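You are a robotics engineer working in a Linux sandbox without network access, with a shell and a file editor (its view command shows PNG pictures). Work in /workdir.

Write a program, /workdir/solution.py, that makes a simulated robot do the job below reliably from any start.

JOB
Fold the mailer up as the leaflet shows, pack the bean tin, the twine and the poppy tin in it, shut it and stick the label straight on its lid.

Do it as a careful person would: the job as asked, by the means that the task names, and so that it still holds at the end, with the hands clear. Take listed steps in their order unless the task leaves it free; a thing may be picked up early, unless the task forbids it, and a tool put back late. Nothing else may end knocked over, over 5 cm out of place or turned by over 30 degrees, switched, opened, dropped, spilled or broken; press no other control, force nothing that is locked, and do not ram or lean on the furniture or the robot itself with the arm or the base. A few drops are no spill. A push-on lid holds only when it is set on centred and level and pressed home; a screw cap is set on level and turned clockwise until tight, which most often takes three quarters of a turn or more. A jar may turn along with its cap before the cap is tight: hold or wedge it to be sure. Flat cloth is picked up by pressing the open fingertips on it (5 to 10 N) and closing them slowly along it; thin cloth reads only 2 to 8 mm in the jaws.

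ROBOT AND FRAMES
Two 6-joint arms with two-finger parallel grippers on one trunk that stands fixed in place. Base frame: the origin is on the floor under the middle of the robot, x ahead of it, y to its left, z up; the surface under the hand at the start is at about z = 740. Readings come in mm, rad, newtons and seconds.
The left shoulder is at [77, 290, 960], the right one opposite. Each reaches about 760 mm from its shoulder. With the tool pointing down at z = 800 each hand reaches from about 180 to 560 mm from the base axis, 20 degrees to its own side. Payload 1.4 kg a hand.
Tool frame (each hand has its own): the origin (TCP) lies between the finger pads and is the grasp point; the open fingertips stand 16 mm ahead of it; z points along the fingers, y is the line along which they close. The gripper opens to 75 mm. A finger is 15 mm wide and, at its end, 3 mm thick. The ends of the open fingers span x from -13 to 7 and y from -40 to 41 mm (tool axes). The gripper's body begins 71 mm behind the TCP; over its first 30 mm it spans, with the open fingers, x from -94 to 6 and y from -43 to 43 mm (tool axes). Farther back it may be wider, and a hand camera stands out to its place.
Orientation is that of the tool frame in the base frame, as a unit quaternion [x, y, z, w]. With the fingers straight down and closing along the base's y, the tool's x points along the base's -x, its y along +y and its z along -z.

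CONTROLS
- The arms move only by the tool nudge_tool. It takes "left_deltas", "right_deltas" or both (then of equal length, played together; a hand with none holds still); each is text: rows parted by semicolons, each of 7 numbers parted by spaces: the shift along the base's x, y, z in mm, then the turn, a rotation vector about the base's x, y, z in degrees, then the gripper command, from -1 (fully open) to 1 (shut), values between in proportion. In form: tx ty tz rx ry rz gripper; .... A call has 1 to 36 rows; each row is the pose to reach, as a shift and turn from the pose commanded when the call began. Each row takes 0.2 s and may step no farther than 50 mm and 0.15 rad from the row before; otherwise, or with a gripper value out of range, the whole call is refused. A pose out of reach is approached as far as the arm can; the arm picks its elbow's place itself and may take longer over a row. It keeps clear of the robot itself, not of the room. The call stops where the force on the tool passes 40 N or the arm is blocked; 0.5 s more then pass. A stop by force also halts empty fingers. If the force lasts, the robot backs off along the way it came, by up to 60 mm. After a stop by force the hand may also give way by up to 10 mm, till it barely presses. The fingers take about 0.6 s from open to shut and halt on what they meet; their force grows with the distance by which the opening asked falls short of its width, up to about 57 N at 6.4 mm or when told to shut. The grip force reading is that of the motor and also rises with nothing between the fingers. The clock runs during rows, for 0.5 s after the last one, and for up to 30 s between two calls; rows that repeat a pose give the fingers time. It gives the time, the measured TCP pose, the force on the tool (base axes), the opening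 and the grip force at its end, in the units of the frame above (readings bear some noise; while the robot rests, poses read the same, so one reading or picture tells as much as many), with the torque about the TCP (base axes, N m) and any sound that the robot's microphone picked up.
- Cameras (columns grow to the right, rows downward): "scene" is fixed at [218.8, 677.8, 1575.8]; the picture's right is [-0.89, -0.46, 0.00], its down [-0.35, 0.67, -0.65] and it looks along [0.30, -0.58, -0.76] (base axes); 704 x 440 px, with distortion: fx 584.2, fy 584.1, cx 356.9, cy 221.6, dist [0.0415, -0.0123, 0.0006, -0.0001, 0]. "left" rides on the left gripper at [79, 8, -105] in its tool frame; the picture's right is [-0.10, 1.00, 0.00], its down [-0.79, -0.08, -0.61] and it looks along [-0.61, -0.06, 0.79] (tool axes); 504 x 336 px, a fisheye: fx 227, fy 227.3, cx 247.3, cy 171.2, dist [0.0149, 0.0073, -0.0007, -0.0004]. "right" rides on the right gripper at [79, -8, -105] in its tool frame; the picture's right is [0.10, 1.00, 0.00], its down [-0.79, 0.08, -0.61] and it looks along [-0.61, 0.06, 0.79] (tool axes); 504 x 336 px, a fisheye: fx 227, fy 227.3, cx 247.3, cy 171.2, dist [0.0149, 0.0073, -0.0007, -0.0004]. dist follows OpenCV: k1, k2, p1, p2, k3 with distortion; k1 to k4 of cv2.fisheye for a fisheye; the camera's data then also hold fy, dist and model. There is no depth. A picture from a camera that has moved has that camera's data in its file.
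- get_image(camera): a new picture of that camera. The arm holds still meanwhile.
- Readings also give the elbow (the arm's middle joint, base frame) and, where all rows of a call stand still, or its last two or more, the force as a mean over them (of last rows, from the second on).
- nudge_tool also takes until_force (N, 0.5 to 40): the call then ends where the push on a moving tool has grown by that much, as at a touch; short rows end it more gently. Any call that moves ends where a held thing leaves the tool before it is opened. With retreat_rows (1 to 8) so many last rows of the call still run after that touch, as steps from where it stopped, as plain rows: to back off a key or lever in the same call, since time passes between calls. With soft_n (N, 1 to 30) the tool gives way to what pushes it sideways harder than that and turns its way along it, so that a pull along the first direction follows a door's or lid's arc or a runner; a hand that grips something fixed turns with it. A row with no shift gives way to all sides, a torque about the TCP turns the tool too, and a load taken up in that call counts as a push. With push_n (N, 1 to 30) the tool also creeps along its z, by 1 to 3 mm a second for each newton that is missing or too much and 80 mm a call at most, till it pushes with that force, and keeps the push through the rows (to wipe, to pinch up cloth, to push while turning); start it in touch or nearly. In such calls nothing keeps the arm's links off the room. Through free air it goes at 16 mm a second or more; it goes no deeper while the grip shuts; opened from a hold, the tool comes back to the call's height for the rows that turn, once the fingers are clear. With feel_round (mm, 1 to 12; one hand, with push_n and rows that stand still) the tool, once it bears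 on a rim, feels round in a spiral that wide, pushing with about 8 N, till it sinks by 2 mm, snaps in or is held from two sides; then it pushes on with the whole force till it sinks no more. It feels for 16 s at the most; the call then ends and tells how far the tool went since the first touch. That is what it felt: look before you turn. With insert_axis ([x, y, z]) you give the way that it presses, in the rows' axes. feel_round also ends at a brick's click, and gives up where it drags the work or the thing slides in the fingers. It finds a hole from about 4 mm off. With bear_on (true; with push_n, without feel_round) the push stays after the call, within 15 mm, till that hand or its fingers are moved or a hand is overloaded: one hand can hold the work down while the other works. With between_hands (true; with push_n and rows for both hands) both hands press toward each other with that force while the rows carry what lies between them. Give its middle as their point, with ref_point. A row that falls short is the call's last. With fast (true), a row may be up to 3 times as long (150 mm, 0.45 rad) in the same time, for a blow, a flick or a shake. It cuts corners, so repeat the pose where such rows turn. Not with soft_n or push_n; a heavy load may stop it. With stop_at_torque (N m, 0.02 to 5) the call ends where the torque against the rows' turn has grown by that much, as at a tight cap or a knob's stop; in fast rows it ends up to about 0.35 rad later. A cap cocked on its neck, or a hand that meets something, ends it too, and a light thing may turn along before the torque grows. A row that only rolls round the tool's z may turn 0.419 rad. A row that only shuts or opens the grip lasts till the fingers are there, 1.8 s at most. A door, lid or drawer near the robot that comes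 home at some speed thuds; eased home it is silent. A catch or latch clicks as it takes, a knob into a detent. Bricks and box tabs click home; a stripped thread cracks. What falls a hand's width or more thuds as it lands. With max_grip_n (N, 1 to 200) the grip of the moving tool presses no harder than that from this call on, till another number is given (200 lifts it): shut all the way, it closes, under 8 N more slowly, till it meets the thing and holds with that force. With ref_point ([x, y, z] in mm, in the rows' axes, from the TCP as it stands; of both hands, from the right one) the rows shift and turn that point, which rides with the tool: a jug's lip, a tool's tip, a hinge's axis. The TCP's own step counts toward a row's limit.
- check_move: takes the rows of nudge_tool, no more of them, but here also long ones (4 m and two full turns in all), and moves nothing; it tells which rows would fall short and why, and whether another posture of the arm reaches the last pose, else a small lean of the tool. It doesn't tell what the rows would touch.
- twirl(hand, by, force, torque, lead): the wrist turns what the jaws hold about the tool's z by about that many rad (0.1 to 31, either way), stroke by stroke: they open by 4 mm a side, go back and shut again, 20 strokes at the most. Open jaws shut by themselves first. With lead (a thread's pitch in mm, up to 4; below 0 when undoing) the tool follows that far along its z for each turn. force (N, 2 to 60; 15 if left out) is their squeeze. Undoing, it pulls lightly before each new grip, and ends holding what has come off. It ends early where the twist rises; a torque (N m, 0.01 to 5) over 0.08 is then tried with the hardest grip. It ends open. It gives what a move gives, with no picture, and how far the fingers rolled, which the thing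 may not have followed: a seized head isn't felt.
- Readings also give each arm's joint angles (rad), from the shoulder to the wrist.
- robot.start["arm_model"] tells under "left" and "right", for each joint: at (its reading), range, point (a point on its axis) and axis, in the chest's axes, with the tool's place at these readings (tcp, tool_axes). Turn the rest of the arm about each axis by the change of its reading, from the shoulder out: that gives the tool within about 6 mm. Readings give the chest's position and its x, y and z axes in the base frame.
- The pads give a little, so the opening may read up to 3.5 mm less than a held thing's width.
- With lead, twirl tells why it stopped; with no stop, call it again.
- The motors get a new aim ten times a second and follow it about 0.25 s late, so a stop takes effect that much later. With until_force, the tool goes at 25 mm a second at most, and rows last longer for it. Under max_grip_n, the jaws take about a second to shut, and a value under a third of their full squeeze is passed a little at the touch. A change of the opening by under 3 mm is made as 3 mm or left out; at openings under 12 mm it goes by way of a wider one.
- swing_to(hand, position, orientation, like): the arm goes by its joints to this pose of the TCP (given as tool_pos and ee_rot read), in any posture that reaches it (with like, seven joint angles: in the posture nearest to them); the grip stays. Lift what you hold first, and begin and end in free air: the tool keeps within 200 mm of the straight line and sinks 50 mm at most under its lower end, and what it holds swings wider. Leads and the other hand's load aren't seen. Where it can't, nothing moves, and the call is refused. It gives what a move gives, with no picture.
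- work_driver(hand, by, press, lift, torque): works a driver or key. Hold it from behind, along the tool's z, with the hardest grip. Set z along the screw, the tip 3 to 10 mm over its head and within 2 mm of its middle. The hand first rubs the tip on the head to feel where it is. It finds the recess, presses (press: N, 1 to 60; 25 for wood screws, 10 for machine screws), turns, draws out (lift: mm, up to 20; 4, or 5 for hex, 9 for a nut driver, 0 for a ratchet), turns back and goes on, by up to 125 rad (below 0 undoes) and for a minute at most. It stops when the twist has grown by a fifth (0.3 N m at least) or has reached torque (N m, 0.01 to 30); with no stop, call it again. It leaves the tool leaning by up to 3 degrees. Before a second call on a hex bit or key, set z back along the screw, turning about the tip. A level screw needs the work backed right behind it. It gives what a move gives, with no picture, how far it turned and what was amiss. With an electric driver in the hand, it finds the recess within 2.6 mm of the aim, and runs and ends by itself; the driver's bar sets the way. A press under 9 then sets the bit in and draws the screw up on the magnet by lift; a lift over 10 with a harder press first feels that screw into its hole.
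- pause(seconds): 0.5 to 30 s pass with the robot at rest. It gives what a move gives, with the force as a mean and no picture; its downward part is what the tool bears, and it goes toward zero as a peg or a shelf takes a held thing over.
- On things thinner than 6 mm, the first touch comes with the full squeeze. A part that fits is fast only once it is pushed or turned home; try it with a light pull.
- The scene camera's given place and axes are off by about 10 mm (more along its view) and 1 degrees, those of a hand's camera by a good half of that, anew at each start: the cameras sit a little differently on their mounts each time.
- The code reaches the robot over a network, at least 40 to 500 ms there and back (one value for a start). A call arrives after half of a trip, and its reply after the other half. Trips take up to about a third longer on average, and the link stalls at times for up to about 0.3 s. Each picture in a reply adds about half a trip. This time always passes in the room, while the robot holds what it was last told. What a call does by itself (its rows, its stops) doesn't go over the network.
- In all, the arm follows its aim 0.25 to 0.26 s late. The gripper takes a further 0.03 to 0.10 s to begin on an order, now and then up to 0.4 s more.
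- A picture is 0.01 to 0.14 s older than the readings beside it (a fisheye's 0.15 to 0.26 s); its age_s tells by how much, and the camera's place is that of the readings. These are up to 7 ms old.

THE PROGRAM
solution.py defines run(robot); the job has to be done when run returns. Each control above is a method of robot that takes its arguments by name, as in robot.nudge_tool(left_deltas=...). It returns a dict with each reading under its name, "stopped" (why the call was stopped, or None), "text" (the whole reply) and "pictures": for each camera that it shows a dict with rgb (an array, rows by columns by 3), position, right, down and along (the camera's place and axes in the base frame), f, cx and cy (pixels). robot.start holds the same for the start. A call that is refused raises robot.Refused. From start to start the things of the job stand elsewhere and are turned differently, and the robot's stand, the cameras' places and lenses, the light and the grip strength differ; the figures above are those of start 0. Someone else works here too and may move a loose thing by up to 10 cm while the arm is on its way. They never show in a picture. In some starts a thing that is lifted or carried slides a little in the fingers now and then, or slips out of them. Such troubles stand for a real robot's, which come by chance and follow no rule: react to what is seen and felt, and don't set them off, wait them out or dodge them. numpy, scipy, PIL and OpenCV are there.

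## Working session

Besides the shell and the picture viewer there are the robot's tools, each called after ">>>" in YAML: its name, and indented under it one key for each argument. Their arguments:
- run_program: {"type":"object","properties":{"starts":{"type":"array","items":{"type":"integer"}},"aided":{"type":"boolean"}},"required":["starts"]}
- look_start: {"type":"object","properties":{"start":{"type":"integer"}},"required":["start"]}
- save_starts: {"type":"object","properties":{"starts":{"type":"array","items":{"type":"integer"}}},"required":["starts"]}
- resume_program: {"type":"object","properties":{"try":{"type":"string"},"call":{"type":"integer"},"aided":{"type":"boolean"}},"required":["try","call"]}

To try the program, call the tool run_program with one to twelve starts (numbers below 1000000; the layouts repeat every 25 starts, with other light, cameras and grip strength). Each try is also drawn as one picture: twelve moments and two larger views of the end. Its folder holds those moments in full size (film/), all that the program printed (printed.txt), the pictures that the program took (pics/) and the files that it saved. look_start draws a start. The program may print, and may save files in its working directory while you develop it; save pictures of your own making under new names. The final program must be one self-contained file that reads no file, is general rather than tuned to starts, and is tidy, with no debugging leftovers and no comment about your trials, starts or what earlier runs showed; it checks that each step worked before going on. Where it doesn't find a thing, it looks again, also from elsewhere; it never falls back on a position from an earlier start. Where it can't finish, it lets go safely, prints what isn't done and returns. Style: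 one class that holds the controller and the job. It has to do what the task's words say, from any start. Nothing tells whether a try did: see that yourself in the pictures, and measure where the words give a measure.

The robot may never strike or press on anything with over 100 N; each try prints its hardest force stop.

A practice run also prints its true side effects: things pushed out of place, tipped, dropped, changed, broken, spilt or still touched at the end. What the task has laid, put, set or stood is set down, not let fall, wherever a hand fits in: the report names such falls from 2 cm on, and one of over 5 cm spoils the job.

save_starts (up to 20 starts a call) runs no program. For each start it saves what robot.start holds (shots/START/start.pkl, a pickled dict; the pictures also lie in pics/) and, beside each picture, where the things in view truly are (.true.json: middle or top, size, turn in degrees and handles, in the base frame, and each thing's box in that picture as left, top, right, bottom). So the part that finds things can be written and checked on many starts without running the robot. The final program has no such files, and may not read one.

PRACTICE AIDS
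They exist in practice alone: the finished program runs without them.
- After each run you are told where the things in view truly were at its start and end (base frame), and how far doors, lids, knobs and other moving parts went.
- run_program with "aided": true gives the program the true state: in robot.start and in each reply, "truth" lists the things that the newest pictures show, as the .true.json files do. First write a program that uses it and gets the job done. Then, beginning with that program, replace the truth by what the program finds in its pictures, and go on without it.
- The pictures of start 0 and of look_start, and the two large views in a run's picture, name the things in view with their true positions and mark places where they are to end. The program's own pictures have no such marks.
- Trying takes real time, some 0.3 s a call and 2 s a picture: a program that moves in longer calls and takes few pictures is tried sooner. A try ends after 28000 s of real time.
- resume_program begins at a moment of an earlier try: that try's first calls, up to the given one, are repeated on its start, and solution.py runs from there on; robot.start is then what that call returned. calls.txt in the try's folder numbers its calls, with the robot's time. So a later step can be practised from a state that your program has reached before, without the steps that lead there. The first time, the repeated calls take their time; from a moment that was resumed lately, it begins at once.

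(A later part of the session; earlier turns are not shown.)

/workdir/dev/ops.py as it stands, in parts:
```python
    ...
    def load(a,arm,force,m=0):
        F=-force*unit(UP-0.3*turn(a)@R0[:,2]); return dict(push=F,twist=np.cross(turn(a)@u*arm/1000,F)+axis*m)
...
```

```bash
cd /workdir/dev; cat ops.py; echo ------; cat e12.py; echo -----; cat e13.py; echo ----; cat m.sh
```

```text
UP=np.array([0,0,1.])
def lift(d,*a,**k):
    for n in range(3):
        ok=lift1(d,*a,**k); d.locate()
        if ok: break
def lift1(d,h,edge,u,lean_,top,length,press=20,squeeze=12,stepwise=False,spare=7,moment=0.15,tag='lift'):
    """one finger outside the free edge, the other on the card; squeeze and turn about the crease"""
    u=np.r_[u,0.]; edge=np.r_[edge,0.]; axis=np.cross(UP,u); R0=own(lean_); turn=lambda a:rv(axis*D(a))
    def load(a,arm,force,m=0):
        F=-force*unit(UP-0.3*turn(a)@R0[:,2]); return dict(push=F,twist=np.cross(turn(a)@u*arm/1000,F)+axis*m)
    def say(t):
        y=d.B.T@d.now(h)[1][:,1]*[1,SIDE[h],1]; a=-np.degrees(np.arcsin(y[2]*np.sign(y@u))); d.say('%s %s tilt %.1f gf %.0f'%(tag,t,a,d.r[h+'_grip_force']),h); return a
    p=edge+u*(37.5-spare); d.fly(h,p+UP*45,turn(-3.3)@R0,75)
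    d.mv(h,S(p+UP*22,step=10),S(p+UP*12,step=4)); p=p-0.5*(d.where(h)-p)*[1,1,0]
    d.mv(h,S(p-UP*3,step=3)); say('touch'); d.anchor(h)
    clear=37.5-(d.where(h)-edge)@u
    d.mv(h,S(**load(0,0,press/2),n=2),S(**load(0,22,press),n=3),S(gap=45,n=2),max_grip_n=squeeze+2); a0=say('closed %.0f'%clear)
    gap=d.r[h+'_opening']; d.anchor(h,True); arm=max(gap,length)-gap/2; foot=d.where(h)+turn(a0)@u*arm
    at=lambda a,**kw:S(foot-turn(a)@u*arm,turn(a)@R0,**load(a,arm,press*(1-a/220),moment),**kw)
    steps=[S(foot-turn(a0)@u*arm,turn(a0)@R0,**load(a0,arm*0.8,press),n=2,gap=gap-15),at(3,n=3),*[at(a) for a in np.linspace(8,top,int(top/5))],S(n=2)]
    if stepwise:
        for k in range(0,len(steps),2): d.mv(h,*steps[k:k+2],max_grip_n=squeeze); say(k)
    else: d.mv(h,*steps,max_grip_n=squeeze); say('top')
    ok=d.r[h+'_grip_force']>3
    d.mv(h,S(gap=75),max_grip_n=200)
    d.mv(h,S(push=(0,0,0),n=2),S(foot-turn(top)@u*arm+UP*25),S(foot-u*arm+UP*110,R0,step=25)); say('off'); return ok
def drag(d,h,x,y,angle=0,at=(0,20),press=9):
    k=SIDE[h]; v=d.upright(h,at,6); d.fly(h,(*at,40),v,70); d.mv(h,S((*at,10),step=15),S((*at,-3),step=4),S(push=(0,0,-press),n=3))
    p,R=d.want[h]; B=rz(D(angle)); c=np.array([x,y,d.c[2]]); q=c+B@d.B.T@(p-d.c); F=unit(q-p+1e-9)*press*0.35-UP*press
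    d.do(h,dict(F=F,n=2),dict(p=q,R=B@d.B.T@R,step=12),dict(F=-UP*press,n=2)); d.say('dragged',h)
    d.rise(h,50); d.locate()
def flaps_up(d):
    lift(d,'right',(-134.3,30),(1,0),(0,20,-90),48,73,tag='front')
    lift(d,'right',(0,249),(0,-1),(10,0,0),50,70.5,tag='rstrip')
    d.fly('right',(0,300,200),(0,0,0))
    lift(d,'left',(0,249),(0,-1),(10,0,0),50,70.5,tag='lstrip')
    d.fly('left',(0,300,200),(0,0,0))
    lift(d,'right',(131.4,123),(-1,0),(0,-5,-90),62,70,spare=6,tag='back')
    d.mark('flaps')
def normal(name,ang): return frames(ang)[name][0][:,2]
BACK=((20,27,(30,65,0)),(40,25,(25,68,10)),(60,20,(15,68,15)),(80,16,(10,62,10)),(100,13,(8,50,0)),(120,7,(0,35,0)))
PRESS=((130,170,7,(-5,25,0),1,1),(135,120,6,(-6,22,0),1.4,1.4),(136,80,6,(-6,22,0),2.2,2.2),(138,58,5,(-6,22,0),3,2),(152,58,4,(-3,18,0),5,0),(165,58,3,(0,12,0),7,0),(172,58,2,(0,12,0),10,0))
def back_wall(d,h):
    o=OTHER[h]; d.hold(o,(0,198),(8,12,0),18,55,z=90); d.locate(); d.say('held',o)
    def at(b,r,off,v,f=1,slide=0,**kw):
        R,t=frames(dict(back=b))['back']; return S(R@[61.3+r,62,-off]+t,v,push=R@[-slide,0,f],step=20,**kw)
    d.fly(h,(200,250,150),(25,45,0),0); d.mv(h,S((262,135,62),(30,62,0),step=25),S((270,110,42),(30,65,0)),S((274,62,38))); d.say('under',h)
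    for b,off,v in BACK: d.mv(h,at(b,215,off,v),S(n=1)); d.say(b,h)
    for p in PRESS: d.mv(h,at(*p),S(n=1)); d.say(p[:2],h)
    d.mv(h,S(n=3)); d.say('top',h)
    d.mv(h,at(165,58,3,(0,12,0),2),at(138,70,8,(-6,22,0),0),at(120,130,10,(-8,35,0),0),at(100,200,16,(5,50,0),0),at(80,230,25,(10,55,0),0),S((120,170,260),(15,45,0),step=25)); d.say('out',h)
    d.mark('back')
def front_wall(d,h,y=-35,v=(0,15,-80)):
    d.locate(); tip=lambda b:np.array([-61.3-73*np.cos(D(b)),y,73*np.sin(D(b))-18]) if b<80 else on('front',dict(front=b),-116.3,y,-1.5)
    gap=lambda b:np.interp(b,[90,130],[75,32]); pre=lambda b:np.interp(b,[40,80],[3,0]); f0=lambda b:np.interp(b,[130,172],[2.8,11])
    at=lambda b,f=1:S(tip(b),(np.interp(b,[75,135],[0,12]),*v[1:]),gap=gap(b),off=-gap(b)/2,push=f*(normal('front',dict(front=b))*f0(b)+[pre(b),0,0]))
    d.fly(h,(-60,150,200),(0,15,-40),75); d.fly(h,(-143,y,70),v,75,off=-37.5)
    d.mv(h,S((-143,y,15),off=-37.5),S((-143,y,5),off=-37.5,step=4)); d.say('front',h)
    d.mv(h,S((-131,y,5),off=-37.5,push=(4,0,0),n=4)); d.say('hook',h)
    for b in(30,45,60,75,95,115,135,150,162,172): d.mv(h,at(b),S(n=1)); d.say(b,h)
    for k in range(3): d.mv(h,at(172,1.15),S(n=8)); d.say('top',h)
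    d.mv(h,at(162,.3),*[S(tip(b),push=(0,0,0)) for b in(135,115,95,80)],S((-80,y,110),step=20)); d.say('out',h)
    d.fly(h,(-60,150,200),(0,15,-40)); d.mark('front')
def truth(d,name,default):
    t=d.truth.get('mailer '+name); return default if t is None else t['now']
EAR={'front':((0,6,(20,15,-90)),(30,9,(20,30,-90)),(60,11,(12,40,-85)),(90,10,(8,42,-80)),(120,9,(6,42,-80)),(145,8,(5,38,-80)),(160,8,(5,30,-80))),
     'back':((0,11,(0,50,10)),(30,8,(0,48,25)),(60,7,(10,45,35)),(90,6,(20,45,40)),(120,4,(25,48,40)),(145,5,(30,45,40)),(160,5,(35,42,40)))}
def ear(d,h,wall):
    d.locate(); w=truth(d,wall+' wall',82); name=wall[0]+'earL'; k=1 if wall=='back' else -1; T=EAR[wall]
    ang=lambda e:{wall:w,name:e}; r=lambda e:k*(61.3+np.interp(e,[30,120],[16,26]))
    at=lambda e,off,v,f=1.8,y=132,**kw:S(on(name,ang(e),r(e),y,-off),v,push=normal(name,ang(e))*f,**kw)
    e0=min(-5,truth(d,'%s %s ear'%(h,wall),-22)); T=((e0,*T[0][1:]),*T); v=T[0][2]
    start=on(name,ang(e0),r(0),132,-T[0][1]-(12 if k<0 else 20))
    d.fly(h,start+[0,70,50],v,0); d.mv(h,S(start+[0,45,5],step=15),S(start)); d.say(wall+' ear',h)
    for t in T: d.mv(h,at(*t),S(n=1)); d.say(t[0],h)
    d.mv(h,S(n=5)); d.say('top',h)
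    d.mv(h,*[at(*t,0) for t in T[-2:3:-1]]); p=on(name,ang(75),r(90),132,-16); d.mv(h,S(p),S(p-own(T[4][2])[:,2]*80,step=20),S((-30,200,170),(10,20,T[4][2][2]),step=30)); d.say('out',h)
def ears(d,h):
    o=OTHER[h]; d.fly(h,(-30,220,170),(10,20,0)); d.rise(o,100); d.hold(o,(-8,146),(15,20,0),16,50,z=100); d.say('held',o)
    ear(d,h,'front'); ear(d,h,'back'); d.mark('ears'+h[0])
def square(d,h):
    d.locate(); d.fly(h,(-60,150,200),(0,15,-40),0); d.fly(h,(-115,30,110),(0,15,-80))
    d.mv(h,S((-112,30,55)),S((-66,30,55),push=(1.5,0,0)),S(n=3)); d.say('front pushed',h)
    d.mv(h,S((-95,30,55),push=(0,0,0)),S((-95,30,120),step=20)); d.say('front',h)
    at=lambda b,off,v,f=1,y=62:S(on('back',dict(back=b),276,y,-off),v,push=normal('back',dict(back=b))*f,step=25)
    d.fly(h,(30,230,220),(15,45,0)); d.mv(h,at(50,25,(20,55,10),0,150),at(50,25,(20,66,10),0),at(*BACK[2]),at(*BACK[3]),at(*BACK[4]),S(n=3)); d.say('back pushed',h)
    d.mv(h,at(*BACK[3],0),at(65,20,(15,65,15),0),S(on('back',dict(back=65),300,150,-20),(15,50,10),step=25)); d.say('back',h)
    d.fly(h,(30,230,220),(15,45,0)); d.mark('square')
def grip_wall(d,h,x=-15,force=12,z=45):
    d.fly(h,(x,95.5,115),(20,0,0),35); d.mv(h,S((x,95.5,z),step=12),S(gap=0,n=5),max_grip_n=200); d.say('wall gripped',h); d.anchor(h); d.mv(h,S(push=(0,0,-force),n=3))
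def shift(d,h,x,y,angle=0):
    p,R=d.want[h]; B=rz(D(angle)); c=np.array([x,y,d.c[2]]); q=c+B@d.B.T@(p-d.c); F=d.F[h][:3].copy()
    d.do(h,dict(F=-UP*2,n=2),dict(p=q,R=B@d.B.T@R,step=12),dict(F=F,n=3)); d.say('shifted',h); d.locate()
def raise_strip(d,h,x=-12):
    up=lambda w,r=134:np.array([x,98.9+r*np.cos(D(w)),r*np.sin(D(w))]); tang=lambda w:np.array([0,-np.sin(D(w)),np.cos(D(w))])
    d.fly(h,(x,262,60),(5,35,0),0); d.mv(h,S((x,260,15)),S((x,258,3),step=4),S((x,240,3),push=(0,-2,0),n=4)); d.say('hook',h)
    d.mv(h,*[S(up(w),(5+w/9,35-w/9,0),push=tang(w)*.8+[0,-1*(w<30),0]) for w in(8,20,35,50,65,80,95,110)],S(n=3)); d.say('up',h)
    d.mv(h,*[S(up(w),push=(0,0,0),step=20) for w in(90,70,50)],S((x,230,90),(10,55,0),step=20)); d.say('rest',h); d.mark('raised'+h[0])
def wipe(d,h,x=-12,r0=15):
    def at(w,t,i,r,v,g,f,fr=0.5,off=2):
        R,p=frames(dict(outerL=w,topL=t,innerL=i))['innerL']; return S(R@[x,178.5+r,-off]+p,(np.interp(v,[25,55],[20,12]),v,0),gap=g,off=-g/2,push=f*(R[:,2]+fr*R[:,1]))
    d.mv(h,at(43,1,25,r0,55,10,0,off=25)); d.say('ready',h)
    for a in((65,5,28,r0,55,30,0.5,0),(88,8,30,r0,55,60,1,0),(90,20,32,r0,55,70,4),(90,40,34,r0,55,70,5),(90,60,36,r0+2,55,70,5),(90,78,40,r0+8,48,65,4),(90,84,55,r0+16,32,48,3),(90,88,70,r0+24,14,33,2),(90,88,82,r0+30,3,22,1)):
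        d.mv(h,at(*a),S(n=1)); d.say(a[:4],h)
def seat(d,h,x=-12):
    d.clicks=0
    for n in range(4):
        d.mv(h,S((x,95.5,32),(20,0,0),gap=0,push=(0,0,-3),n=6),max_grip_n=14); d.say('pinched',h)
        for st,f in((S((x,95.5,28),push=(0,0,-20),n=8),14),(S(n=6),200),(S(n=4),25),(S(n=4),12)):
            d.mv(h,st,max_grip_n=f); d.say('grip %d'%f,h)
            if d.clicks>1: break
        d.mv(h,S(push=(0,0,0),n=3),S(gap=30,n=4),max_grip_n=200); d.say('opened',h)
        if d.clicks: break
    d.mv(h,S((x-10,95.5,120),step=20)); d.say('out',h); d.mark('roll'+h[0])
def let_go(d,h,gap=35,z=125):
    d.mv(h,S(push=(0,0,0),n=2),S(gap=gap,n=3),max_grip_n=200); d.rise(h,z)
def pitched(yaw,pitch): return rz(yaw)@lean(pitch,0,0)
def G(gap): return 1-2*gap/75
def margin(h,p,R): return ik(h,np.array(p)-R@TIP,R)[1]
def fetch(d,h,name,goal):
    c=np.array(d.truth[name]['centre'],float); p=np.r_[c[:2],d.truth[name]['foot_top_z'][1]]; yaw=np.arctan2(p[1]-300*SIDE[h],p[0]-60)
    for t in range(10,70,5):
        R=rz(yaw)@lean(t,0,-SIDE[h]*90)
        if margin(h,p-[0,0,10],R)>0.12: break
    d.to(h,p+UP*60,R,1); d.do(h,dict(p=p+UP*12),dict(p=p,step=4),dict(F=-UP*6,n=2)); d.rep(h,'fetch %d'%t)
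    d.do(h,dict(p=np.r_[goal,p[2]],step=12),dict(F=[0,0,0],n=2),dict(p=np.r_[goal,p[2]+60])); d.pic('right'); dbg(d.truth[name]['centre'])
def pick(d,h,name,pitch,back=0):
    t=d.truth[name]; p=np.r_[t['centre'][:2],744.]
    yaws=D(t['yaw']+np.array([0,180])) if name!='twine' else D(np.arange(-90,91,15))
    R=max((pitched(y,pitch) for y in yaws),key=lambda R:min(margin(h,p,R),margin(h,p+UP*80,R))); dbg('margin',margin(h,p,R)); p+=unit(R[:,0]*[1,1,0])*back
    d.to(h,p+UP*150,R,-1); d.do(h,dict(p=p+UP*15),dict(p=p,step=4),dict(g=1,n=6),max_grip_n=15); d.rep(h,'pick')
    d.do(h,dict(p=p+UP*130,step=20)); d.rep(h,'lifted')
def place(d,h,at,R,gap):
    d.locate(); d.fly(h,(-50,250,160),R); d.fly(h,(at[0]-35,at[1],135),R); d.mv(h,S((at[0]-15,at[1],at[2]+45),step=15),S((at[0]-4,at[1],at[2]+12),step=6),S(at,step=3),S(push=(0,0,-2),n=3)); d.say('set',h)
    d.mv(h,S(gap=gap,n=4),S(push=(0,0,0)),S(np.array(at)-R[:,2]*40,step=8),S(np.array(at)-R[:,2]*140,step=20),max_grip_n=200); d.say('left',h); d.fly(h,(-50,250,160),R)
def pack(d,h='right'):
    for name,y,back in(('bean tin',-41,16),('poppy tin',41,0)):
        pick(d,h,name,16,back); place(d,h,(27,y+back,14),ry(D(-20))@pitched(D(-90),16),55)
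    pick(d,h,'twine',12); place(d,h,(-25,0,5),pitched(0,12),64); d.mark('packed')
TRAY=dict(front=90,back=89,outerL=90,outerR=90,topL=90,topR=90,innerL=90,innerR=90,fearL=90,fearR=90,bearL=90,bearR=90)
def grip_front(d,h,y=50,force=8):
    v=(0,15,-90); d.fly(h,(-90,200,160),v,35); d.fly(h,(-61,y,110),v); d.mv(h,S((-61,y,50),step=12),S(gap=0,n=5),max_grip_n=30); d.say('front gripped',h); d.anchor(h); d.mv(h,S(push=(0,0,-force),n=3))
def wing(d,h,v=(5,60,-85)):
    d.locate(); base=dict(TRAY,back=truth(d,'back wall',89),lid=truth(d,'lid',0)); d.ang=base; d.skip=('wingL',)
    def at(w,r,gap,f=1.5,off=3):
        R,t=frames(dict(base,wingL=w))['wingL']; return S(R@[134.2+56,87.2+r,-off]+t,(np.interp(w,[25,110],[5,0]),np.interp(w,[25,110],[60,72]),np.interp(w,[25,110],[-85,-90])),gap=gap,off=-gap/2,push=f*R[:,2])
    d.fly(h,(0,250,160),(10,40,-75),75); d.fly(h,(90,185,130),v,75,off=-37.5); d.mv(h,at(0,48,75,0,25)); d.say('wing',h)
    for a in((0,50,75,1.5,6),(25,50,75,1.5,6),(50,50,75,1.5,5),(75,50,75),(100,48,75),(120,46,70),(140,44,50,1,2)): d.mv(h,at(*a),S(n=1)); d.say(a[0],h)
    p=on('lid',base,190,50,3); d.mv(h,S(p,gap=15,push=(0,0,0),n=4),S(gap=0,n=4),max_grip_n=20); d.say('pinched',h); d.mv(h,S(n=15)); d.say('held',h)
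    d.mv(h,S(p-[12,0,0],gap=60,n=4),S(p+[-15,60,0],step=12),S(p+[-15,130,20],v,step=20),max_grip_n=200); d.fly(h,(0,250,160),(10,40,-75)); d.say('out',h); d.mark('wing'+h[0])
def tuck(d,h,top=102,y=15,s=30):
    d.locate(); base=dict(TRAY,wingL=95,wingR=95,back=truth(d,'back wall',89),lid=truth(d,'lid',0)); d.ang=base; d.skip=('tuck',); R0=own((0,35,-90))
    def at(t,out=0,f=4,**kw):
        a=dict(base,tuck=t,lid=np.interp(t,[65,top],[base['lid'],-14])); R=ry(D(90-base['back']-t-a['lid']))@R0; p=on('tuck',a,253.7+s,y); F=-UP*f
        return S(p-R[:,2]*out,R,push=F,twist=np.cross(on('lid',a,253.7,y)-p,F)/1000,**kw)
    d.fly(h,(-20,220,290),(10,45,-85),45); d.mv(h,S((60,90,275),(0,45,-90),step=25),at(0,0,0,step=10),S(gap=0,n=5),max_grip_n=20); d.say('tuck gripped',h)
    for t in(0,20,45,70,90,top): d.mv(h,at(t),S(n=1)); d.say(t,h)
    d.mv(h,S(n=5),at(80,0,3),at(65,0,2),at(58,0,0),S(gap=45,n=3),at(58,80,0,step=20),max_grip_n=200); d.say('out',h); d.mark('tuck')
def shut(d,h,y=-14,s=55,bv=(-10,50,-30)):
    o=OTHER[h]; d.locate(); base=dict(TRAY,wingL=95,wingR=95,back=91); d.skip=('tuck','lid'); t0=truth(d,'tuck flap',52); l0=truth(d,'lid',0); tool=lambda a:ry(D(-a))@own((0,25,-90))
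    def at(l,t,gap,f,a,off=2,**kw):
        R,p=frames(dict(base,lid=l,tuck=t))['tuck']; u=frames(dict(base,lid=l))['lid'][0][:,0]
        return S(R@[253.7+s,y,-off]+p,tool(a),gap=gap,off=-gap/2,push=-f*u,**kw)
    def top(l,f,a=15,**kw): return S(on('lid',dict(base,lid=l),134.2+85,y,-2),tool(a),gap=75,off=37.5,push=f*normal('lid',dict(base,lid=l)),**kw)
    d.mv(h,at(l0,t0,75,0,20,45,step=25),at(l0,t0,75,0,15,8,step=8)); d.say('over',h)
    for a in((l0,t0+5,75,2,15),(3,80,75,3,12),(12,92,75,3,12),(22,95,72,3,15)): d.mv(h,at(*a),S(n=1)); d.say(a[:2],h)
    d.locate(); d.ang=dict(base,lid=25,tuck=95); d.fly(o,(90,170,110),(0,40,-30),0); d.mv(o,S((92,70,70),bv,step=20),S((82,25,56),step=10),S((70,25,56),push=(-2,0,0),n=3)); d.say('braced',o); d.mark('braced'); d.ang=None
    for a in((24,108,72,4,15),(28,118,70,4.5,18),(36,120,68,4.5,22),(45,120,65,4.5,26),(53,120,62,4.5,30),(60,118,60,4.5,33)): d.mv(h,at(*a),S(n=1)); d.say(a[:2],h)
    d.mark('entered')
    for a in((66,1,20),(75,2),(85,2.5),(90,5),(90,10)): d.mv(h,top(*a,n=3),S(n=1)); d.say(a,h)
    d.mv(h,top(90,0,n=3),top(75,0),top(50,0)); d.say('off',h); d.mark('shut')
------
def run(robot):
    watchdog(1200); h='left'; y=-14
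    d=begin(robot,'051/braced'); base=dict(TRAY,back=91); tool=lambda a:ry(D(-a))@own((0,25,-90))
    def at(l,t,s,gap,f,a,ft=1.2,off=2,**kw):
        R,p=frames(dict(base,lid=l,tuck=t))['tuck']
        return S(R@[253.7+s,y,-off]+p,tool(a),gap=gap,off=-gap/2,push=R@[ft,0,f],**kw)
    def top(l,f,a=15,**kw): return S(on('lid',dict(base,lid=l),134.2+70,y,-2),tool(a),gap=75,off=37.5,push=f*normal('lid',dict(base,lid=l)),**kw)
    def say(t):
        R,p=frames(dict(base,lid=truth(d,'lid',0),tuck=truth(d,'tuck flap',0)))['tuck']; P,Q=d.now(h); m=d.truth['mailer']
        q=R.T@(rz(D(m['yaw']+90)).T@(P-Q[:,1]*d.r[h+'_opening']/2-np.r_[m['centre'][:2],741.5])-p); d.say('%s s=%.0f n=%.0f'%(t,q[0]-253.7,q[2]),h)
    say('start')
    for a in((29,100,38,75,3.5,15,0),(31,108,38,75,4,15,0.3),(35,114,38,75,4.3,15,.6),(45,115,38,75,4.3,18),(55,115,38,75,4.3,20),(63,114,38,72,4.3,20),(68,112,36,66,4.3,17),(72,108,32,58,4,12)): d.mv(h,at(*a),S(n=1)); say(a[:2])
    d.mark('entered')
    for a in((73,2.5),(82,2.5),(90,4),(90,10)): d.mv(h,top(*a,n=3),S(n=1)); d.say(a,h)
    d.mv(h,top(90,0,n=3),top(75,0),top(50,0)); d.say('off',h); d.mark('shut')
-----
def run(robot):
    watchdog(1200); h='left'
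    d=begin(robot,'053/shut'); d.mv('right',S((95,80,80),push=(0,0,0),step=20)); d.fly('right',(30,230,150),(10,30,-30)); d.rise(h,160); d.locate(); base=dict(TRAY,back=91)
    def top(l,f,off=2,**kw): return S(on('lid',dict(base,lid=l),134.2+95,0,-off),(10,15,-90),gap=0,push=f*normal('lid',dict(base,lid=l)),**kw)
    d.mv(h,top(60,0,20))
    for a in((66,1.5),(75,2.5),(82,3),(89,4),(89,8),(89,14)): d.mv(h,top(*a,n=3),S(n=2)); d.say(a,h)
    d.mv(h,top(89,0,n=3),top(75,0),top(60,0,20)); d.say('off',h); d.fly(h,(-30,200,200),(10,20,-75)); d.mv(h,S(n=20)); d.say('later',h); d.mark('pressed'); d.pic('scene')
    d.to(h,[400,300,950],aim(h,[400,300],25)); d.pic(h); d.to(h,[380,260,880],pitched(D(31),45)); d.pic(h); dbg(d.truth['label'],d.truth.get('label feeder'))
----
#!/bin/bash
cd /workdir/dev; ./mk.sh core.py ctl.py geo.py box.py ops.py $1
```

```bash
cd /workdir; cat dev/e6.py dev/e7.py dev/e8.py dev/e9.py dev/e10.py dev/e11.py; cat runs/054*/dbg.txt; ls runs/054*; ls runs/054*/pics; cat dev/dry.py; cat dev/sheet.py
```

```text
def run(robot):
    watchdog(900)
    d=begin(robot); d.fly('left',(0,300,200),(0,0,0))
    drag(d,"right",402,-40)
    flaps_up(d)
def trial(d,h,x,edge,length,ahead,force,down,heights,tilt=7):
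    dbg('--- trial',h,x,edge,ahead,force,down,tilt)
    d.fly(h,(x,edge+8,50),(ahead,tilt,0),75,off=37.5)
    d.mv(h,S((x,edge+10,10),off=37.5,step=15),S((x,edge+9,0),off=37.5,step=4),S(push=(0,0,-down),n=2)); d.say('landed',h)
    arc=lambda z:(x,edge-length+np.sqrt(length**2-z*z),z)
    d.mv(h,S(arc(0),off=37.5,push=(0,-force,-down),n=4),S(n=2)); d.say('pushed',h)
    for z in heights:
        d.mv(h,S(arc(z),off=37.5,push=(0,-force,0),step=4)); d.say(z,h)
    p=np.array(arc(z)); d.mv(h,S(push=(0,0,0),n=2),S(p+[0,35,10],off=37.5)); d.say('off',h); d.rise(h,70)
def run(robot):
    watchdog(600)
    d=begin(robot)
    d.hold('left',(175,75),None,10)
    trial(d,'right',198,150.6,63.4,20,8,3,(0,3,6,10,15,22,30))
    d.rise('left',50); d.hold('left',(10,-10),(12,0,0),12,75); d.locate()
    trial(d,'right',0,249,150,0,6,3,(0,4,8,15,25,40,60))
    trial(d,'right',85,153.3,58,0,6,3,(0,3,6,10,15,22,30))
    d.rise('left',80); d.fly('left',(0,200,100),(0,0,0)); d.hold('right',(10,-10),(12,0,0),12,75); d.locate()
    trial(d,'left',0,249,150,12,4,2,(0,4,8,15,25,40,60))
    trial(d,'left',85,153.3,58,15,6,3,(0,3,6,10,15,22,30),tilt=15)
def run(robot):
    watchdog(300)
    d=begin(robot); h='right'
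    d.to('left',[350,400,1000],NAT)
    for y in(-100,0,100):
      for v in((0,0,0),(20,0,0),(40,0,0),(25,20,90),(7,0,90)):
        R=lean(*v); d.to(h,[330,y,830],R); p0,R0=d.cmd[h]
        rows=';'.join(' '.join('%.2f'%v for v in [*(np.array([x,y,760])-R@TIP-p0),*np.degrees(logr(R@R0.T)),1]) for x in range(300,60,-10))
        t=robot.check_move(right_deltas=rows)['text']; dbg(y,v,t[:230].replace('\n',' '))
def run(robot):
    watchdog(900)
    d=begin(robot); d.fly('left',(0,300,200),(0,0,0))
    lift1(d,'right',(131.2,126),(-1,0),(0,5,-90),62,70,spare=7,tag='back',stepwise=True); d.locate()
    d.fly('right',(0,300,200),(0,0,0))
    lift1(d,'left',(0,249),(0,-1),(10,0,0),50,70.5,tag='lstrip',stepwise=True)
def shake(d,h,amps,rep,bias):
    q=d.solve(h,*d.want[h],np.zeros(6))[0]; P=[]
    for k,a in enumerate(list(amps)+[0]): P+=[fk(h,q+bias+(-1)**k*a*PLAY*[1,1,-1,-1,1,1])]*rep
    d.r=d.robot.nudge_tool(**{h+'_deltas':d.rows(h,P)}); d.cmd[h]=P[-1]; d.lead[h]*=0; d.q[h]=q
    e=q-ik(h,*pose(d.r,h))[0]; return e,'%s %.1fmm'%(np.round(e*1e3).astype(int),np.linalg.norm(fk(h,q)[0]-pose(d.r,h)[0]))
def run(robot):
    watchdog(500)
    d=begin(robot); d.fly('left',(0,300,200),(0,0,0))
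    for h in('right','left'):
        for at,v in(((-100,30),(0,20,-90)),((0,215),(12,0,0)),((98,122),(0,5,-90)),((150,130),(15,50,0))):
            for amps,rep in((np.linspace(1.8,0.5,12),1),(np.linspace(1.3,0.5,9),2)):
                d.fly(h,(*at,90),v,40); d.mv(h,S((*at,35),step=15)); e,t=shake(d,h,amps,rep,BIAS); e2,t2=shake(d,h,amps,rep,BIAS+e)
                dbg(h[0],at,rep,t,t2)
            d.rise(h,80)
        d.fly(h,(0,300,200),(0,0,0))
def run(robot):
    watchdog(1200)
    d=begin(robot,'040/171'); h='right'; x=-12
    for f in(25,12,7,4): d.mv(h,S(n=4),max_grip_n=f); d.say('ease %d gf %.0f'%(f,d.r['right_grip_force']),h)
    d.mv(h,S(push=(0,0,0),n=3),S(gap=40,n=4),max_grip_n=200); d.say('opened',h)
    d.mv(h,S((x-10,95.5,120),step=20)); d.say('out',h)
    d.fly(h,(-10,96,110),(12,5,-85),40); d.mv(h,S((-10,96,84),step=5),S((-10,96,76),step=3),S(n=2)); d.say('touch',h)
    for f in(5,10,15,22):
        d.mv(h,S(push=(0,0,-f),n=3),S(n=3)); d.say('press %d'%f,h)
    d.mv(h,S(push=(0,0,0),n=3),S((-10,96,120))); d.say('out',h); d.mark('rollr')
337 857s (66, 1.5) l at [-26.   9. 112.] err [1. 9. 0.] F [ 8. -6.  2.] op 0  (378, -59, 741, -3, 0)
338 859s (75, 2.5) l at [-33.   8.  89.] err [-2.  8. -9.] F [2. 0. 4.] op 0 lid=81 tuckflap=97 
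339 861s (82, 3) l at [-34.   8.  86.] err [ 0.  8. -0.] F [ 4. -3. 11.] op 0  
340 863s (89, 4) l at [-33.   8.  85.] err [ 2.  8. 10.] F [ 2. -1. 16.] op 0 lid=83 (379, -59, 741, -3, 0)
341 865s (89, 8) l at [-33.   8.  84.] err [2. 8. 9.] F [ 0.  2. 19.] op 0 tuckflap=95 
342 867s (89, 14) l at [-35.  10.  81.] err [-0. 10.  6.] F [ 1. -1. 25.] op 0  
343 870s off l at [-14.  -0. 134.] err [-0. -0. -2.] F [-8.  9. -3.] op 0  
345 877s later l at [-32. 201. 202.] err [-2.  1.  2.] F [ 5. -2.  1.] op 0  
MARK pressed call 345
{'name': 'label', 'centre': [456.0, 309.0, 815.0], 'size': [110.0, 91.0, 0.0], 'yaw': -59.0, 'tilt': 0, 'foot_top_z': [814.0, 816.0]} {'name': 'label feeder', 'centre': [488.0, 328.0, 777.0], 'size': [120.0, 118.0, 75.0], 'yaw': -59.0, 'tilt': 0, 'foot_top_z': [740.0, 815.0]}
calls.txt
dbg.txt
film
film.png
pics
printed.txt
solution.py
state_333.pkl
state_334.pkl
state_335.pkl
state_336.pkl
state_337.pkl
state_338.pkl
state_339.pkl
state_340.pkl
state_341.pkl
state_342.pkl
state_343.pkl
state_344.pkl
state_345.pkl
state_347.pkl
state_349.pkl
state_pressed.pkl
415_scene.json
415_scene.png
417_left.json
417_left.png
419_left.json
419_left.png
# offline dry run of the op code: IK margins, robot body, hand-hand gaps
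import sys
from chk import *
exec(open('ctl.py').read()); exec(open('box.py').read()); exec(open('ops.py').read())
def dbg(*a): pass
_H={}
def cloud(h,op):
    k=('c',h,round(op))
    if k not in _H:
        P=[]
        for n,(V,E) in hulls(h,op).items():
            P+=[a+(b-a)*t for i,a in enumerate(V) for b in V[:i] for t in(0,.25,.5,.75,1)]
        _H[k]=np.array(P)
    return _H[k]
class Dry(Box):
    def __init__(s,x,y,th=0):
        s.x={h:np.zeros(42) for h in HANDS}; s.lead={h:np.zeros(6) for h in HANDS}; s.F={h:np.zeros(6) for h in HANDS}; s.g={h:-1 for h in HANDS}
        s.q={h:ik(h,np.array([300,250.*SIDE[h],1000]),NAT)[0] for h in HANDS}; s.qc=dict(s.q); s.want={h:s.now(h) for h in HANDS}
        s.c=np.array([x,y,741.5]); s.B=rz(D(th)); s.lean={h:(0,0,0) for h in HANDS}; s.bad={}; s.r={'text':'','left_opening':62,'right_opening':62,'left_grip_force':9,'right_grip_force':9}; s.band={h:np.zeros((2,6)) for h in HANDS}; s.truth={}
    def now(s,h): return s.model(h,s.q[h],s.lead[h])
    def locate(s): pass
    def anchor(s,*a): pass
    def pic(s,*a,**k): pass
    def mark(s,n): s.say('mark '+n)
    def say(s,tag,h=None):
        if s.bad: print('  ',tag,' '.join('%s:%.2f'%kv if kv[0][:2]=='ik' else '%s:%.0f'%kv for kv in s.bad.items()))
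        s.bad={}
    def flag(s,k,v,lim):
        if v<lim: s.bad[k]=min(v,s.bad.get(k,1e9))
    def play(s,plan,**kw):
        n=max(len(v) for v in plan.values())
        for k in range(n):
            for h,W in plan.items():
                q,g,F=W[min(k,len(W)-1)]; s.q[h]=q; s.g[h]=g; s.F[h]=F
                p,R,P,A=fk(h,q,True); s.qc[h]=q+(np.cross(A,(p+R@TIP-P)/1000)@F[:3]+A@F[3:])/KP
                for qq in(q,s.qc[h]):
                    p2,R2=fk(h,qq); s.flag('ik'+h[0],min(ik(h,p2,R2)[1],(qq-QLO).min(),(QHI-qq).min()),.06)
                    C=cloud(h,(1-g)*37.5)@R2.T+p2; s.flag('body'+h[0],np.maximum(C[:,0]-168,C[:,2]-862).min(),25)
                s.flag('-offs'+h[0],-np.linalg.norm(p2-p),-75)
            if k%2 and k<n-1: continue
            for h in plan:
                if not getattr(s,'ang',None): break
                p,R=s.now(h); M=np.diag([1.,SIDE[h],1]); tip=M@s.B.T@(p-s.c); R=M@s.B.T@R@M
                for kk,v in clear('left',tip,R,(1-s.g[h])*37.5,s.ang,12,getattr(s,'skip',())).items(): s.flag(h[0]+':'+kk,v,12 if kk[0]!='f' else 4)
            (pl,Rl,Pl,_),(pr,Rr,Pr,_)=[fk(h,s.q[h],True) for h in HANDS]
            if np.linalg.norm(pl-pr)<350:
                Q=(cloud('left',(1-s.g['left'])*37.5)@Rl.T+pl-pr)@Rr
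                s.flag('hands',min((Q@E[:,:3].T+E[:,3]).max(1).min() for V,E in hulls('right',(1-s.g['right'])*37.5).values()),40)
                L=lambda P:np.concatenate([np.linspace(P[i],P[i+1],6) for i in(2,3)])
                s.flag('arms',np.linalg.norm(L(Pl)[:,None]-L(Pr),axis=2).min()-90,30)
        return True
for x,y in eval(sys.argv[2]) if len(sys.argv)>2 else((372,-52),(372,20),(372,110)):
    print('box',x,y); d=Dry(x,y); exec(sys.argv[1])
import sys,cv2,numpy as np,glob,os
# sheet.py [run] cols scale names...
a=sys.argv[1:]
run=sorted(glob.glob('/workdir/runs/*'))[-1] if a[0]=='-' else glob.glob(f'/workdir/runs/{a[0]}*')[0]
cols=int(a[1]); w=int(a[2]); fs=[]
for n in a[3:]: fs+=sorted(glob.glob(f'{run}/pics/{n}*.png') or glob.glob(f'{run}/{n}*.png'))
ims=[]
for f in fs:
    im=cv2.imread(f); im=(255*(im/255.)**0.8).astype(np.uint8); im=cv2.resize(im,(w,int(w*0.65)),interpolation=cv2.INTER_CUBIC if w>im.shape[1] else cv2.INTER_AREA)
    cv2.putText(im,os.path.basename(f)[:-4],(3,14),0,0.5,(0,255,255),1); ims.append(im)
while len(ims)%cols: ims.append(ims[0]*0)
cv2.imwrite('/workdir/pics/a.png',np.vstack([np.hstack(ims[i:i+cols]) for i in range(0,len(ims),cols)]))
```

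```bash
cd /workdir; python3 -c "
import json
t=json.load(open('shots/1/pics/000_scene.true.json'))
for x in t['things']: print(x)
print({k:v for k,v in t.items() if k!='things'})
"; cat runs/054*/printed.txt | tail -50
```

```text
{'name': 'mailer', 'centre': [372.0, -52.0, 741.0], 'size': [196.0, 123.0, 3.0], 'yaw': -90.0, 'tilt': 0, 'foot_top_z': [740.0, 743.0], 'box': [389, 227, 492, 309]}
{'name': 'bean tin', 'centre': [578.0, -306.0, 748.0], 'size': [70.0, 48.0, 16.0], 'yaw': -135.0, 'tilt': 0, 'foot_top_z': [740.0, 756.0], 'box': [371, 164, 407, 185]}
{'name': 'mailer inside', 'top': [376.0, -52.0, 743.0], 'size': [152.0, 96.0], 'yaw': -90.0}
{'name': 'twine', 'centre': [727.0, -370.0, 749.0], 'size': [54.0, 54.0, 18.0], 'yaw': 165.0, 'tilt': 0, 'foot_top_z': [740.0, 758.0], 'box': [330, 142, 353, 158]}
{'name': 'poppy tin', 'centre': [491.0, -406.0, 748.0], 'size': [70.0, 48.0, 16.0], 'yaw': 135.0, 'tilt': 0, 'foot_top_z': [740.0, 756.0], 'box': [425, 152, 457, 173]}
{'name': 'label', 'centre': [456.0, 309.0, 815.0], 'size': [110.0, 91.0, 0.0], 'yaw': -59.0, 'tilt': 0, 'foot_top_z': [814.0, 816.0], 'box': [256, 331, 335, 405]}
{'name': 'mailer left front ear', 'centre': [276.0, 71.0, 741.0], 'handles': [[280.0, 92.0, 741.0]], 'moves': 'turns', 'axis': [1.0, 0.0, 0.0], 'pivot': [274.0, 43.0, 741.0], 'now': -0.0, 'shut_open': [90.0, 0.0], 'box': [455, 308, 507, 343]}
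{'name': 'mailer front wall', 'centre': [275.0, -52.0, 741.0], 'moves': 'turns', 'axis': [0.0, 1.0, 0.0], 'pivot': [311.0, -52.0, 741.0], 'now': 0.0, 'shut_open': [90.0, 0.0], 'box': [462, 243, 532, 322]}
{'name': 'mailer left outer wall', 'centre': [373.0, 83.0, 741.0], 'moves': 'turns', 'axis': [1.0, 0.0, 0.0], 'pivot': [373.0, 46.0, 741.0], 'now': 0.0, 'shut_open': [90.0, 0.0], 'box': [371, 288, 462, 341]}
{'name': 'mailer left wall top', 'centre': [373.0, 123.0, 741.0], 'moves': 'turns', 'axis': [1.0, 0.0, 0.0], 'pivot': [373.0, 119.0, 741.0], 'now': 0.0, 'shut_open': [90.0, 0.0], 'box': [372, 316, 446, 343]}
{'name': 'mailer left inner wall', 'centre': [373.0, 162.0, 741.0], 'handles': [[373.0, 190.0, 741.0]], 'moves': 'turns', 'axis': [1.0, 0.0, 0.0], 'pivot': [373.0, 126.0, 741.0], 'now': 0.0, 'shut_open': [90.0, 0.0], 'box': [354, 319, 445, 377]}
{'name': 'mailer left back ear', 'centre': [469.0, 70.0, 741.0], 'handles': [[465.0, 92.0, 741.0]], 'moves': 'turns', 'axis': [1.0, 0.0, 0.0], 'pivot': [471.0, 42.0, 741.0], 'now': 0.0, 'shut_open': [90.0, 0.0], 'box': [345, 275, 388, 308]}
{'name': 'mailer right front ear', 'centre': [275.0, -175.0, 741.0], 'handles': [[279.0, -196.0, 741.0]], 'moves': 'turns', 'axis': [-1.0, 0.0, 0.0], 'pivot': [273.0, -147.0, 741.0], 'now': -0.0, 'shut_open': [90.0, 0.0], 'box': [493, 227, 533, 252]}
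{'name': 'mailer back wall', 'centre': [470.0, -53.0, 741.0], 'moves': 'turns', 'axis': [0.0, -1.0, 0.0], 'pivot': [434.0, -52.0, 741.0], 'now': -0.0, 'shut_open': [90.0, 0.0], 'box': [350, 219, 427, 287]}
{'name': 'mailer right outer wall', 'centre': [372.0, -187.0, 741.0], 'moves': 'turns', 'axis': [-1.0, 0.0, 0.0], 'pivot': [372.0, -151.0, 741.0], 'now': 0.0, 'shut_open': [90.0, 0.0], 'box': [428, 208, 502, 243]}
{'name': 'mailer right wall top', 'centre': [372.0, -227.0, 741.0], 'moves': 'turns', 'axis': [-1.0, 0.0, 0.0], 'pivot': [372.0, -224.0, 741.0], 'now': 0.0, 'shut_open': [90.0, 0.0], 'box': [442, 207, 501, 222]}
{'time_s': 0.0}
```

```bash
cd /workdir; for r in 045 046 047 048 049 050 051; do echo "== $r"; awk '/^def run/{f=1} f' runs/${r}_*/solution.py; done; cat runs/048*/dbg.txt | cut -c1-190; cat runs/049*/dbg.txt | cut -c1-190
```

```text
== 045
def run(robot):
    watchdog(1200)
    d=begin(robot,'044/rollr'); d.rise('left',130); d.fly('left',(-30,230,200),(10,20,0)); d.locate()
    grip_wall(d,'right'); shift(d,'right',390,-120); d.mark('shifted')
    raise_strip(d,'left'); wipe(d,'left'); seat(d,'left')
== 046
def run(robot):
    watchdog(1200)
    d=begin(robot,'045/rolll'); d.fly('left',(-30,330,220),(10,20,0)); d.locate(); shift(d,'right',385,-50); let_go(d,'right')
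    fetch(d,'right','twine',(600,-380)); pack(d); d.fly('right',(0,60,170),(20,10,0)); d.pic('right'); dbg([(k,t['centre'],t['yaw'],t['tilt']) for k,t in d.truth.items() if k in('mailer','twine','bean tin','poppy tin')]); d.mark('end')
== 047
def run(robot):
    watchdog(1200)
    d=begin(robot,'045/rolll'); d.fly('left',(-30,330,220),(10,20,0)); d.locate(); shift(d,'right',385,-50); let_go(d,'right'); d.fly('right',(-50,250,160),(10,0,-60))
    fetch(d,'right','twine',(600,-380)); pack(d); d.fly('right',(0,60,170),(20,10,0)); d.pic('right'); dbg([(k,t['centre'],t['yaw'],t['tilt']) for k,t in d.truth.items() if k in('mailer','twine','bean tin','poppy tin')]); d.mark('end')
== 048
def run(robot):
    watchdog(1200); h='right'
    d=begin(robot,'047/248'); d.fly(h,(100,300,160),(10,0,-60)); fetch(d,h,'twine',(510,-370)); pick(d,h,'twine',12); place(d,h,(-25,0,5),pitched(0,12),64); d.mark('packed')
    dbg([(k,t['centre'],t['yaw'],t['tilt']) for k,t in d.truth.items() if k in('mailer','twine','bean tin','poppy tin')])
    grip_front(d,'left'); wing(d,'right'); let_go(d,'left'); d.fly('left',(-50,250,170),(10,20,-75)); grip_front(d,'right'); wing(d,'left')
== 049
def run(robot):
    watchdog(1200); h='left'
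    d=begin(robot,'048/wingl'); d.locate(); let_go(d,'right'); d.fly('right',(-70,270,170),(10,20,-75)); d.mark('free')
    tuck(d,h); d.pic('scene'); shut(d,h); d.pic('scene'); d.pic('left'); d.pic('right')
== 050
def run(robot):
    watchdog(1200); h='left'
    d=begin(robot,'049/tuck'); shut(d,h); d.pic('scene'); d.pic('left')
== 051
def run(robot):
    watchdog(1200); h='left'
    d=begin(robot,'049/tuck'); shut(d,h); d.pic('scene'); d.pic('left')
251 fetch 10 right at [ 610.3 -379.3  754.9] err [-2.7  0.7 -3.1] [-0.5  0.6  0.2] F [0.7, -0.8, 8.5] op 0.0
[526.0, -372.0, 749.0]
margin 0.7590173886242968
255 pick right at [ 523.5 -375.4  741. ] err [-2.5 -3.4 -3. ] [-0.2  0.3 -0.7] F [-1.3, 0.6, 3.8] op 53.2
256 lifted right at [ 528.3 -374.5  874. ] err [ 2.3 -2.5  0. ] [-0.3 -0.8 -0.6] F [0.6, -1.3, -3.5] op 53.2
259 680s set r at [-28.  -1.  20.] err [-3. -1. 15.] F [-6. -5. 13.] op 52 lid=-1 
260 684s left r at [-50.  -4. 148.] err [ 4. -4.  6.] F [ 0. -2. -3.] op 64  
MARK packed call 261
[('mailer', [389.0, -55.0, 741.0], -90.0, 0), ('bean tin', [418.0, -11.0, 751.0], -90.0, 0), ('twine', [354.0, -51.0, 768.0], 156.0, 43), ('poppy tin', [418.0, -96.0, 751.0], -90.0, 0)]
264 696s front gripped l at [-61.  52.  45.] err [-0.  2. -5.] F [0. 2. 4.] op 2  
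268 704s wing r at [123. 136. 126.] err [-4. -3. -2.] F [10. -4. -1.] op 75  (389, -55, 742, 0, 0)
269 706s 0 r at [101. 140. 127.] err [-6. -0. -1.] F [11. -2. -1.] op 75 Rlidwing=5 
270 708s 25 r at [ 84. 137. 129.] err [-2. -1. -0.] F [10. -6. -2.] op 75 back=91 Rlidwing=13 (389, -56, 742, 0, 1)
271 710s 50 r at [ 70. 129. 128.] err [ 3.  4. -2.] F [10. -5. -2.] op 75 Rlidwing=29 
272 712s 75 r at [ 56. 106. 129.] err [ 2.  2. -1.] F [ 9. -6. -1.] op 75 lid=4 Rlidwing=66 (389, -55, 742, 0, 1)
273 713s 100 r at [ 52.  82. 125.] err [-2.  0. -6.] F [-0. -4.  3.] op 75 lid=1 Rlidwing=98 (389, -55, 742, 0, 0)
274 715s 120 r at [ 54.  66. 124.] err [-4. -1. -6.] F [ 0. -3.  3.] op 70 lid=-1 Rlidwing=117 
275 717s 140 r at [ 57.  54. 127.] err [-2. -1. -3.] F [ 8. -5. -2.] op 50 back=89 lid=-3 Rlidwing=136 (389, -55, 741, 0, 0)
276 721s pinched r at [ 59.  50. 124.] err [-2.  0. -5.] F [-4. -0.  3.] op 7 lid=0 Rlidwing=172 
277 725s held r at [ 59.  50. 124.] err [-2.  0. -5.] F [-4. -2.  4.] op 7  
279 730s out r at [ -1. 245. 165.] err [-1. -5.  5.] F [ 6. -3.  1.] op 60  (389, -55, 742, 0, 0)
MARK wingr call 279
285 744s front gripped r at [-65.  48.  45.] err [-4. -2. -5.] F [-1.  0.  2.] op 3 Rlidwing=101 (385, -56, 742, -1, 0)
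289 751s wing l at [121. 137. 128.] err [-3. -2. -1.] F [11.  1. -2.] op 75 Linner=97 
290 752s 0 l at [ 98. 141. 126.] err [-7.  1. -3.] F [10.  2. -2.] op 75 Llidwing=5 lid=3 
291 754s 25 l at [ 83. 140. 127.] err [-1.  1. -1.] F [11.  2. -3.] op 75 back=91 front=91 Llidwing=13 (385, -56, 742, -1, 1)
292 756s 50 l at [ 68. 130. 127.] err [ 4.  4. -2.] F [10.  3. -3.] op 75 Llidwing=31 lid=6 
293 758s 75 l at [ 56. 107. 129.] err [ 4.  3. -0.] F [10.  2. -2.] op 75 Llidwing=65 lid=4 
294 759s 100 l at [ 49.  84. 126.] err [-2.  2. -3.] F [0. 3. 4.] op 75 Llidwing=96 lid=1 (385, -56, 742, -1, 0)
295 761s 120 l at [ 57.  67. 127.] err [ 1.  0. -2.] F [-8.  4.  3.] op 70 Llidwing=119 lid=-1 
296 763s 140 l at [ 58.  57. 127.] err [ 1.  2. -3.] F [-8.  6.  3.] op 50 back=89 Llidwing=136 lid=-3 
297 767s pinched l at [ 59.  50. 127.] err [ 0.  0. -2.] F [-8.  6.  2.] op 7 Llidwing=172 lid=0 (385, -56, 741, -1, 0)
298 770s held l at [ 59.  50. 127.] err [ 1.  0. -2.] F [-6.  5.  2.] op 7  
300 776s out l at [ -2. 246. 165.] err [-2. -4.  5.] F [ 6. -0.  0.] op 60  (385, -56, 742, -1, 0)
MARK wingl call 300
MARK free call 303
305 792s tuck gripped l at [ 64.  13. 223.] err [-1. -2.  0.] F [-7.  6.  0.] op 2 Llidwing=101 
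306 793s 0 l at [ 65.  13. 222.] err [-0. -2. -1.] F [-1.  2.  4.] op 2  
307 795s 20 l at [ 39.  15. 220.] err [-16.  -0.  -1.] F [ 6. -5.  7.] op 2 lid=6 tuckflap=10 (384, -55, 742, -2, 0)
308 797s 45 l at [ 31.  14. 215.] err [-13.  -1.   1.] F [ 3. -2.  6.] op 2 tuckflap=36 (384, -55, 742, -2, 1)
309 800s 70 l at [ 39.  13. 202.] err [-2. -2. -2.] F [1. 1. 9.] op 2 tuckflap=68 (384, -55, 747, -2, 5)
310 801s 90 l at [ 52.  13. 193.] err [-2. -2. -3.] F [-1. -2.  9.] op 2 lid=4 tuckflap=85 (385, -55, 751, -2, 9)
311 803s 102 l at [ 63.  13. 188.] err [ 1. -2. -1.] F [-3.  3.  9.] op 2 tuckflap=96 (386, -55, 754, -2, 12)
312 808s out l at [-16.  60. 255.] err [-1. -1. 10.] F [ 6. -4.  1.] op 45 lid=0 tuckflap=52 (385, -55, 741, -2, 0)
MARK tuck call 312
314 812s over l at [ 72.  10. 232.] err [-1. -0. -2.] F [11. -9.  4.] op 75 lid=2 tuckflap=44 (386, -55, 741, -2, 0)
315 814s (-0.4, 56.7) l at [ 63.  13. 222.] err [-4.  3. -4.] F [ 9. -6.  4.] op 75 lid=4 tuckflap=56 (386, -54, 741, -2, 0)
316 815s (3, 85) l at [ 47.  13. 203.] err [-5.  3. -0.] F [ 9. -6.  6.] op 75 back=91 lid=10 tuckflap=78 
317 817s (10, 100) l at [ 37.  13. 185.] err [-3.  3.  1.] F [-1.  2.  8.] op 75 lid=16 tuckflap=97 
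318 819s (20, 110) l at [ 15.  14. 161.] err [-11.   4.  -2.] F [-3. -1.  7.] op 75 lid=31 tuckflap=100 
319 821s (30, 113) l at [  6.  10. 140.] err [-8.  0. -5.] F [0. 1. 6.] op 75 lid=38 tuckflap=94 (399, -56, 741, -4, 0)
320 826s corner l at [ -2.  10. 151.] err [-1.  0.  5.] F [ 4. -2.  3.] op 26 lid=43 tuckflap=89 (406, -58, 741, -5, 0)
MARK corner call 320
   >> 321 ['stopped in row 3 (left hand): the held thing left the tool; the commanded pose is now the measured one']
321 829s 40 l at [-19.  11. 136.] err [0. 0. 0.] F [-1.  1.  0.] op 15 lid=58 tuckflap=60 (410, -58, 741, -5, 0)
322 831s 50 l at [-36.  14. 115.] err [-5.  4. -2.] F [ 5. -5.  1.] op 15 lid=69 tuckflap=57 (404, -55, 741, -4, 0)
323 833s 57 l at [-40.  14. 103.] err [-3.  4. -1.] F [ 6. -6.  0.] op 12 lid=75 
324 835s 63 l at [-43.  15.  87.] err [-4.  5. -8.] F [1. 1. 6.] op 15 lid=82 (405, -55, 741, -4, 0)
325 837s 68 l at [-41.  13.  85.] err [-0.  3. -1.] F [-0.  1.  7.] op 10 back=74 tuckflap=59 (407, -56, 741, -4, 0)
MARK entered call 325
```

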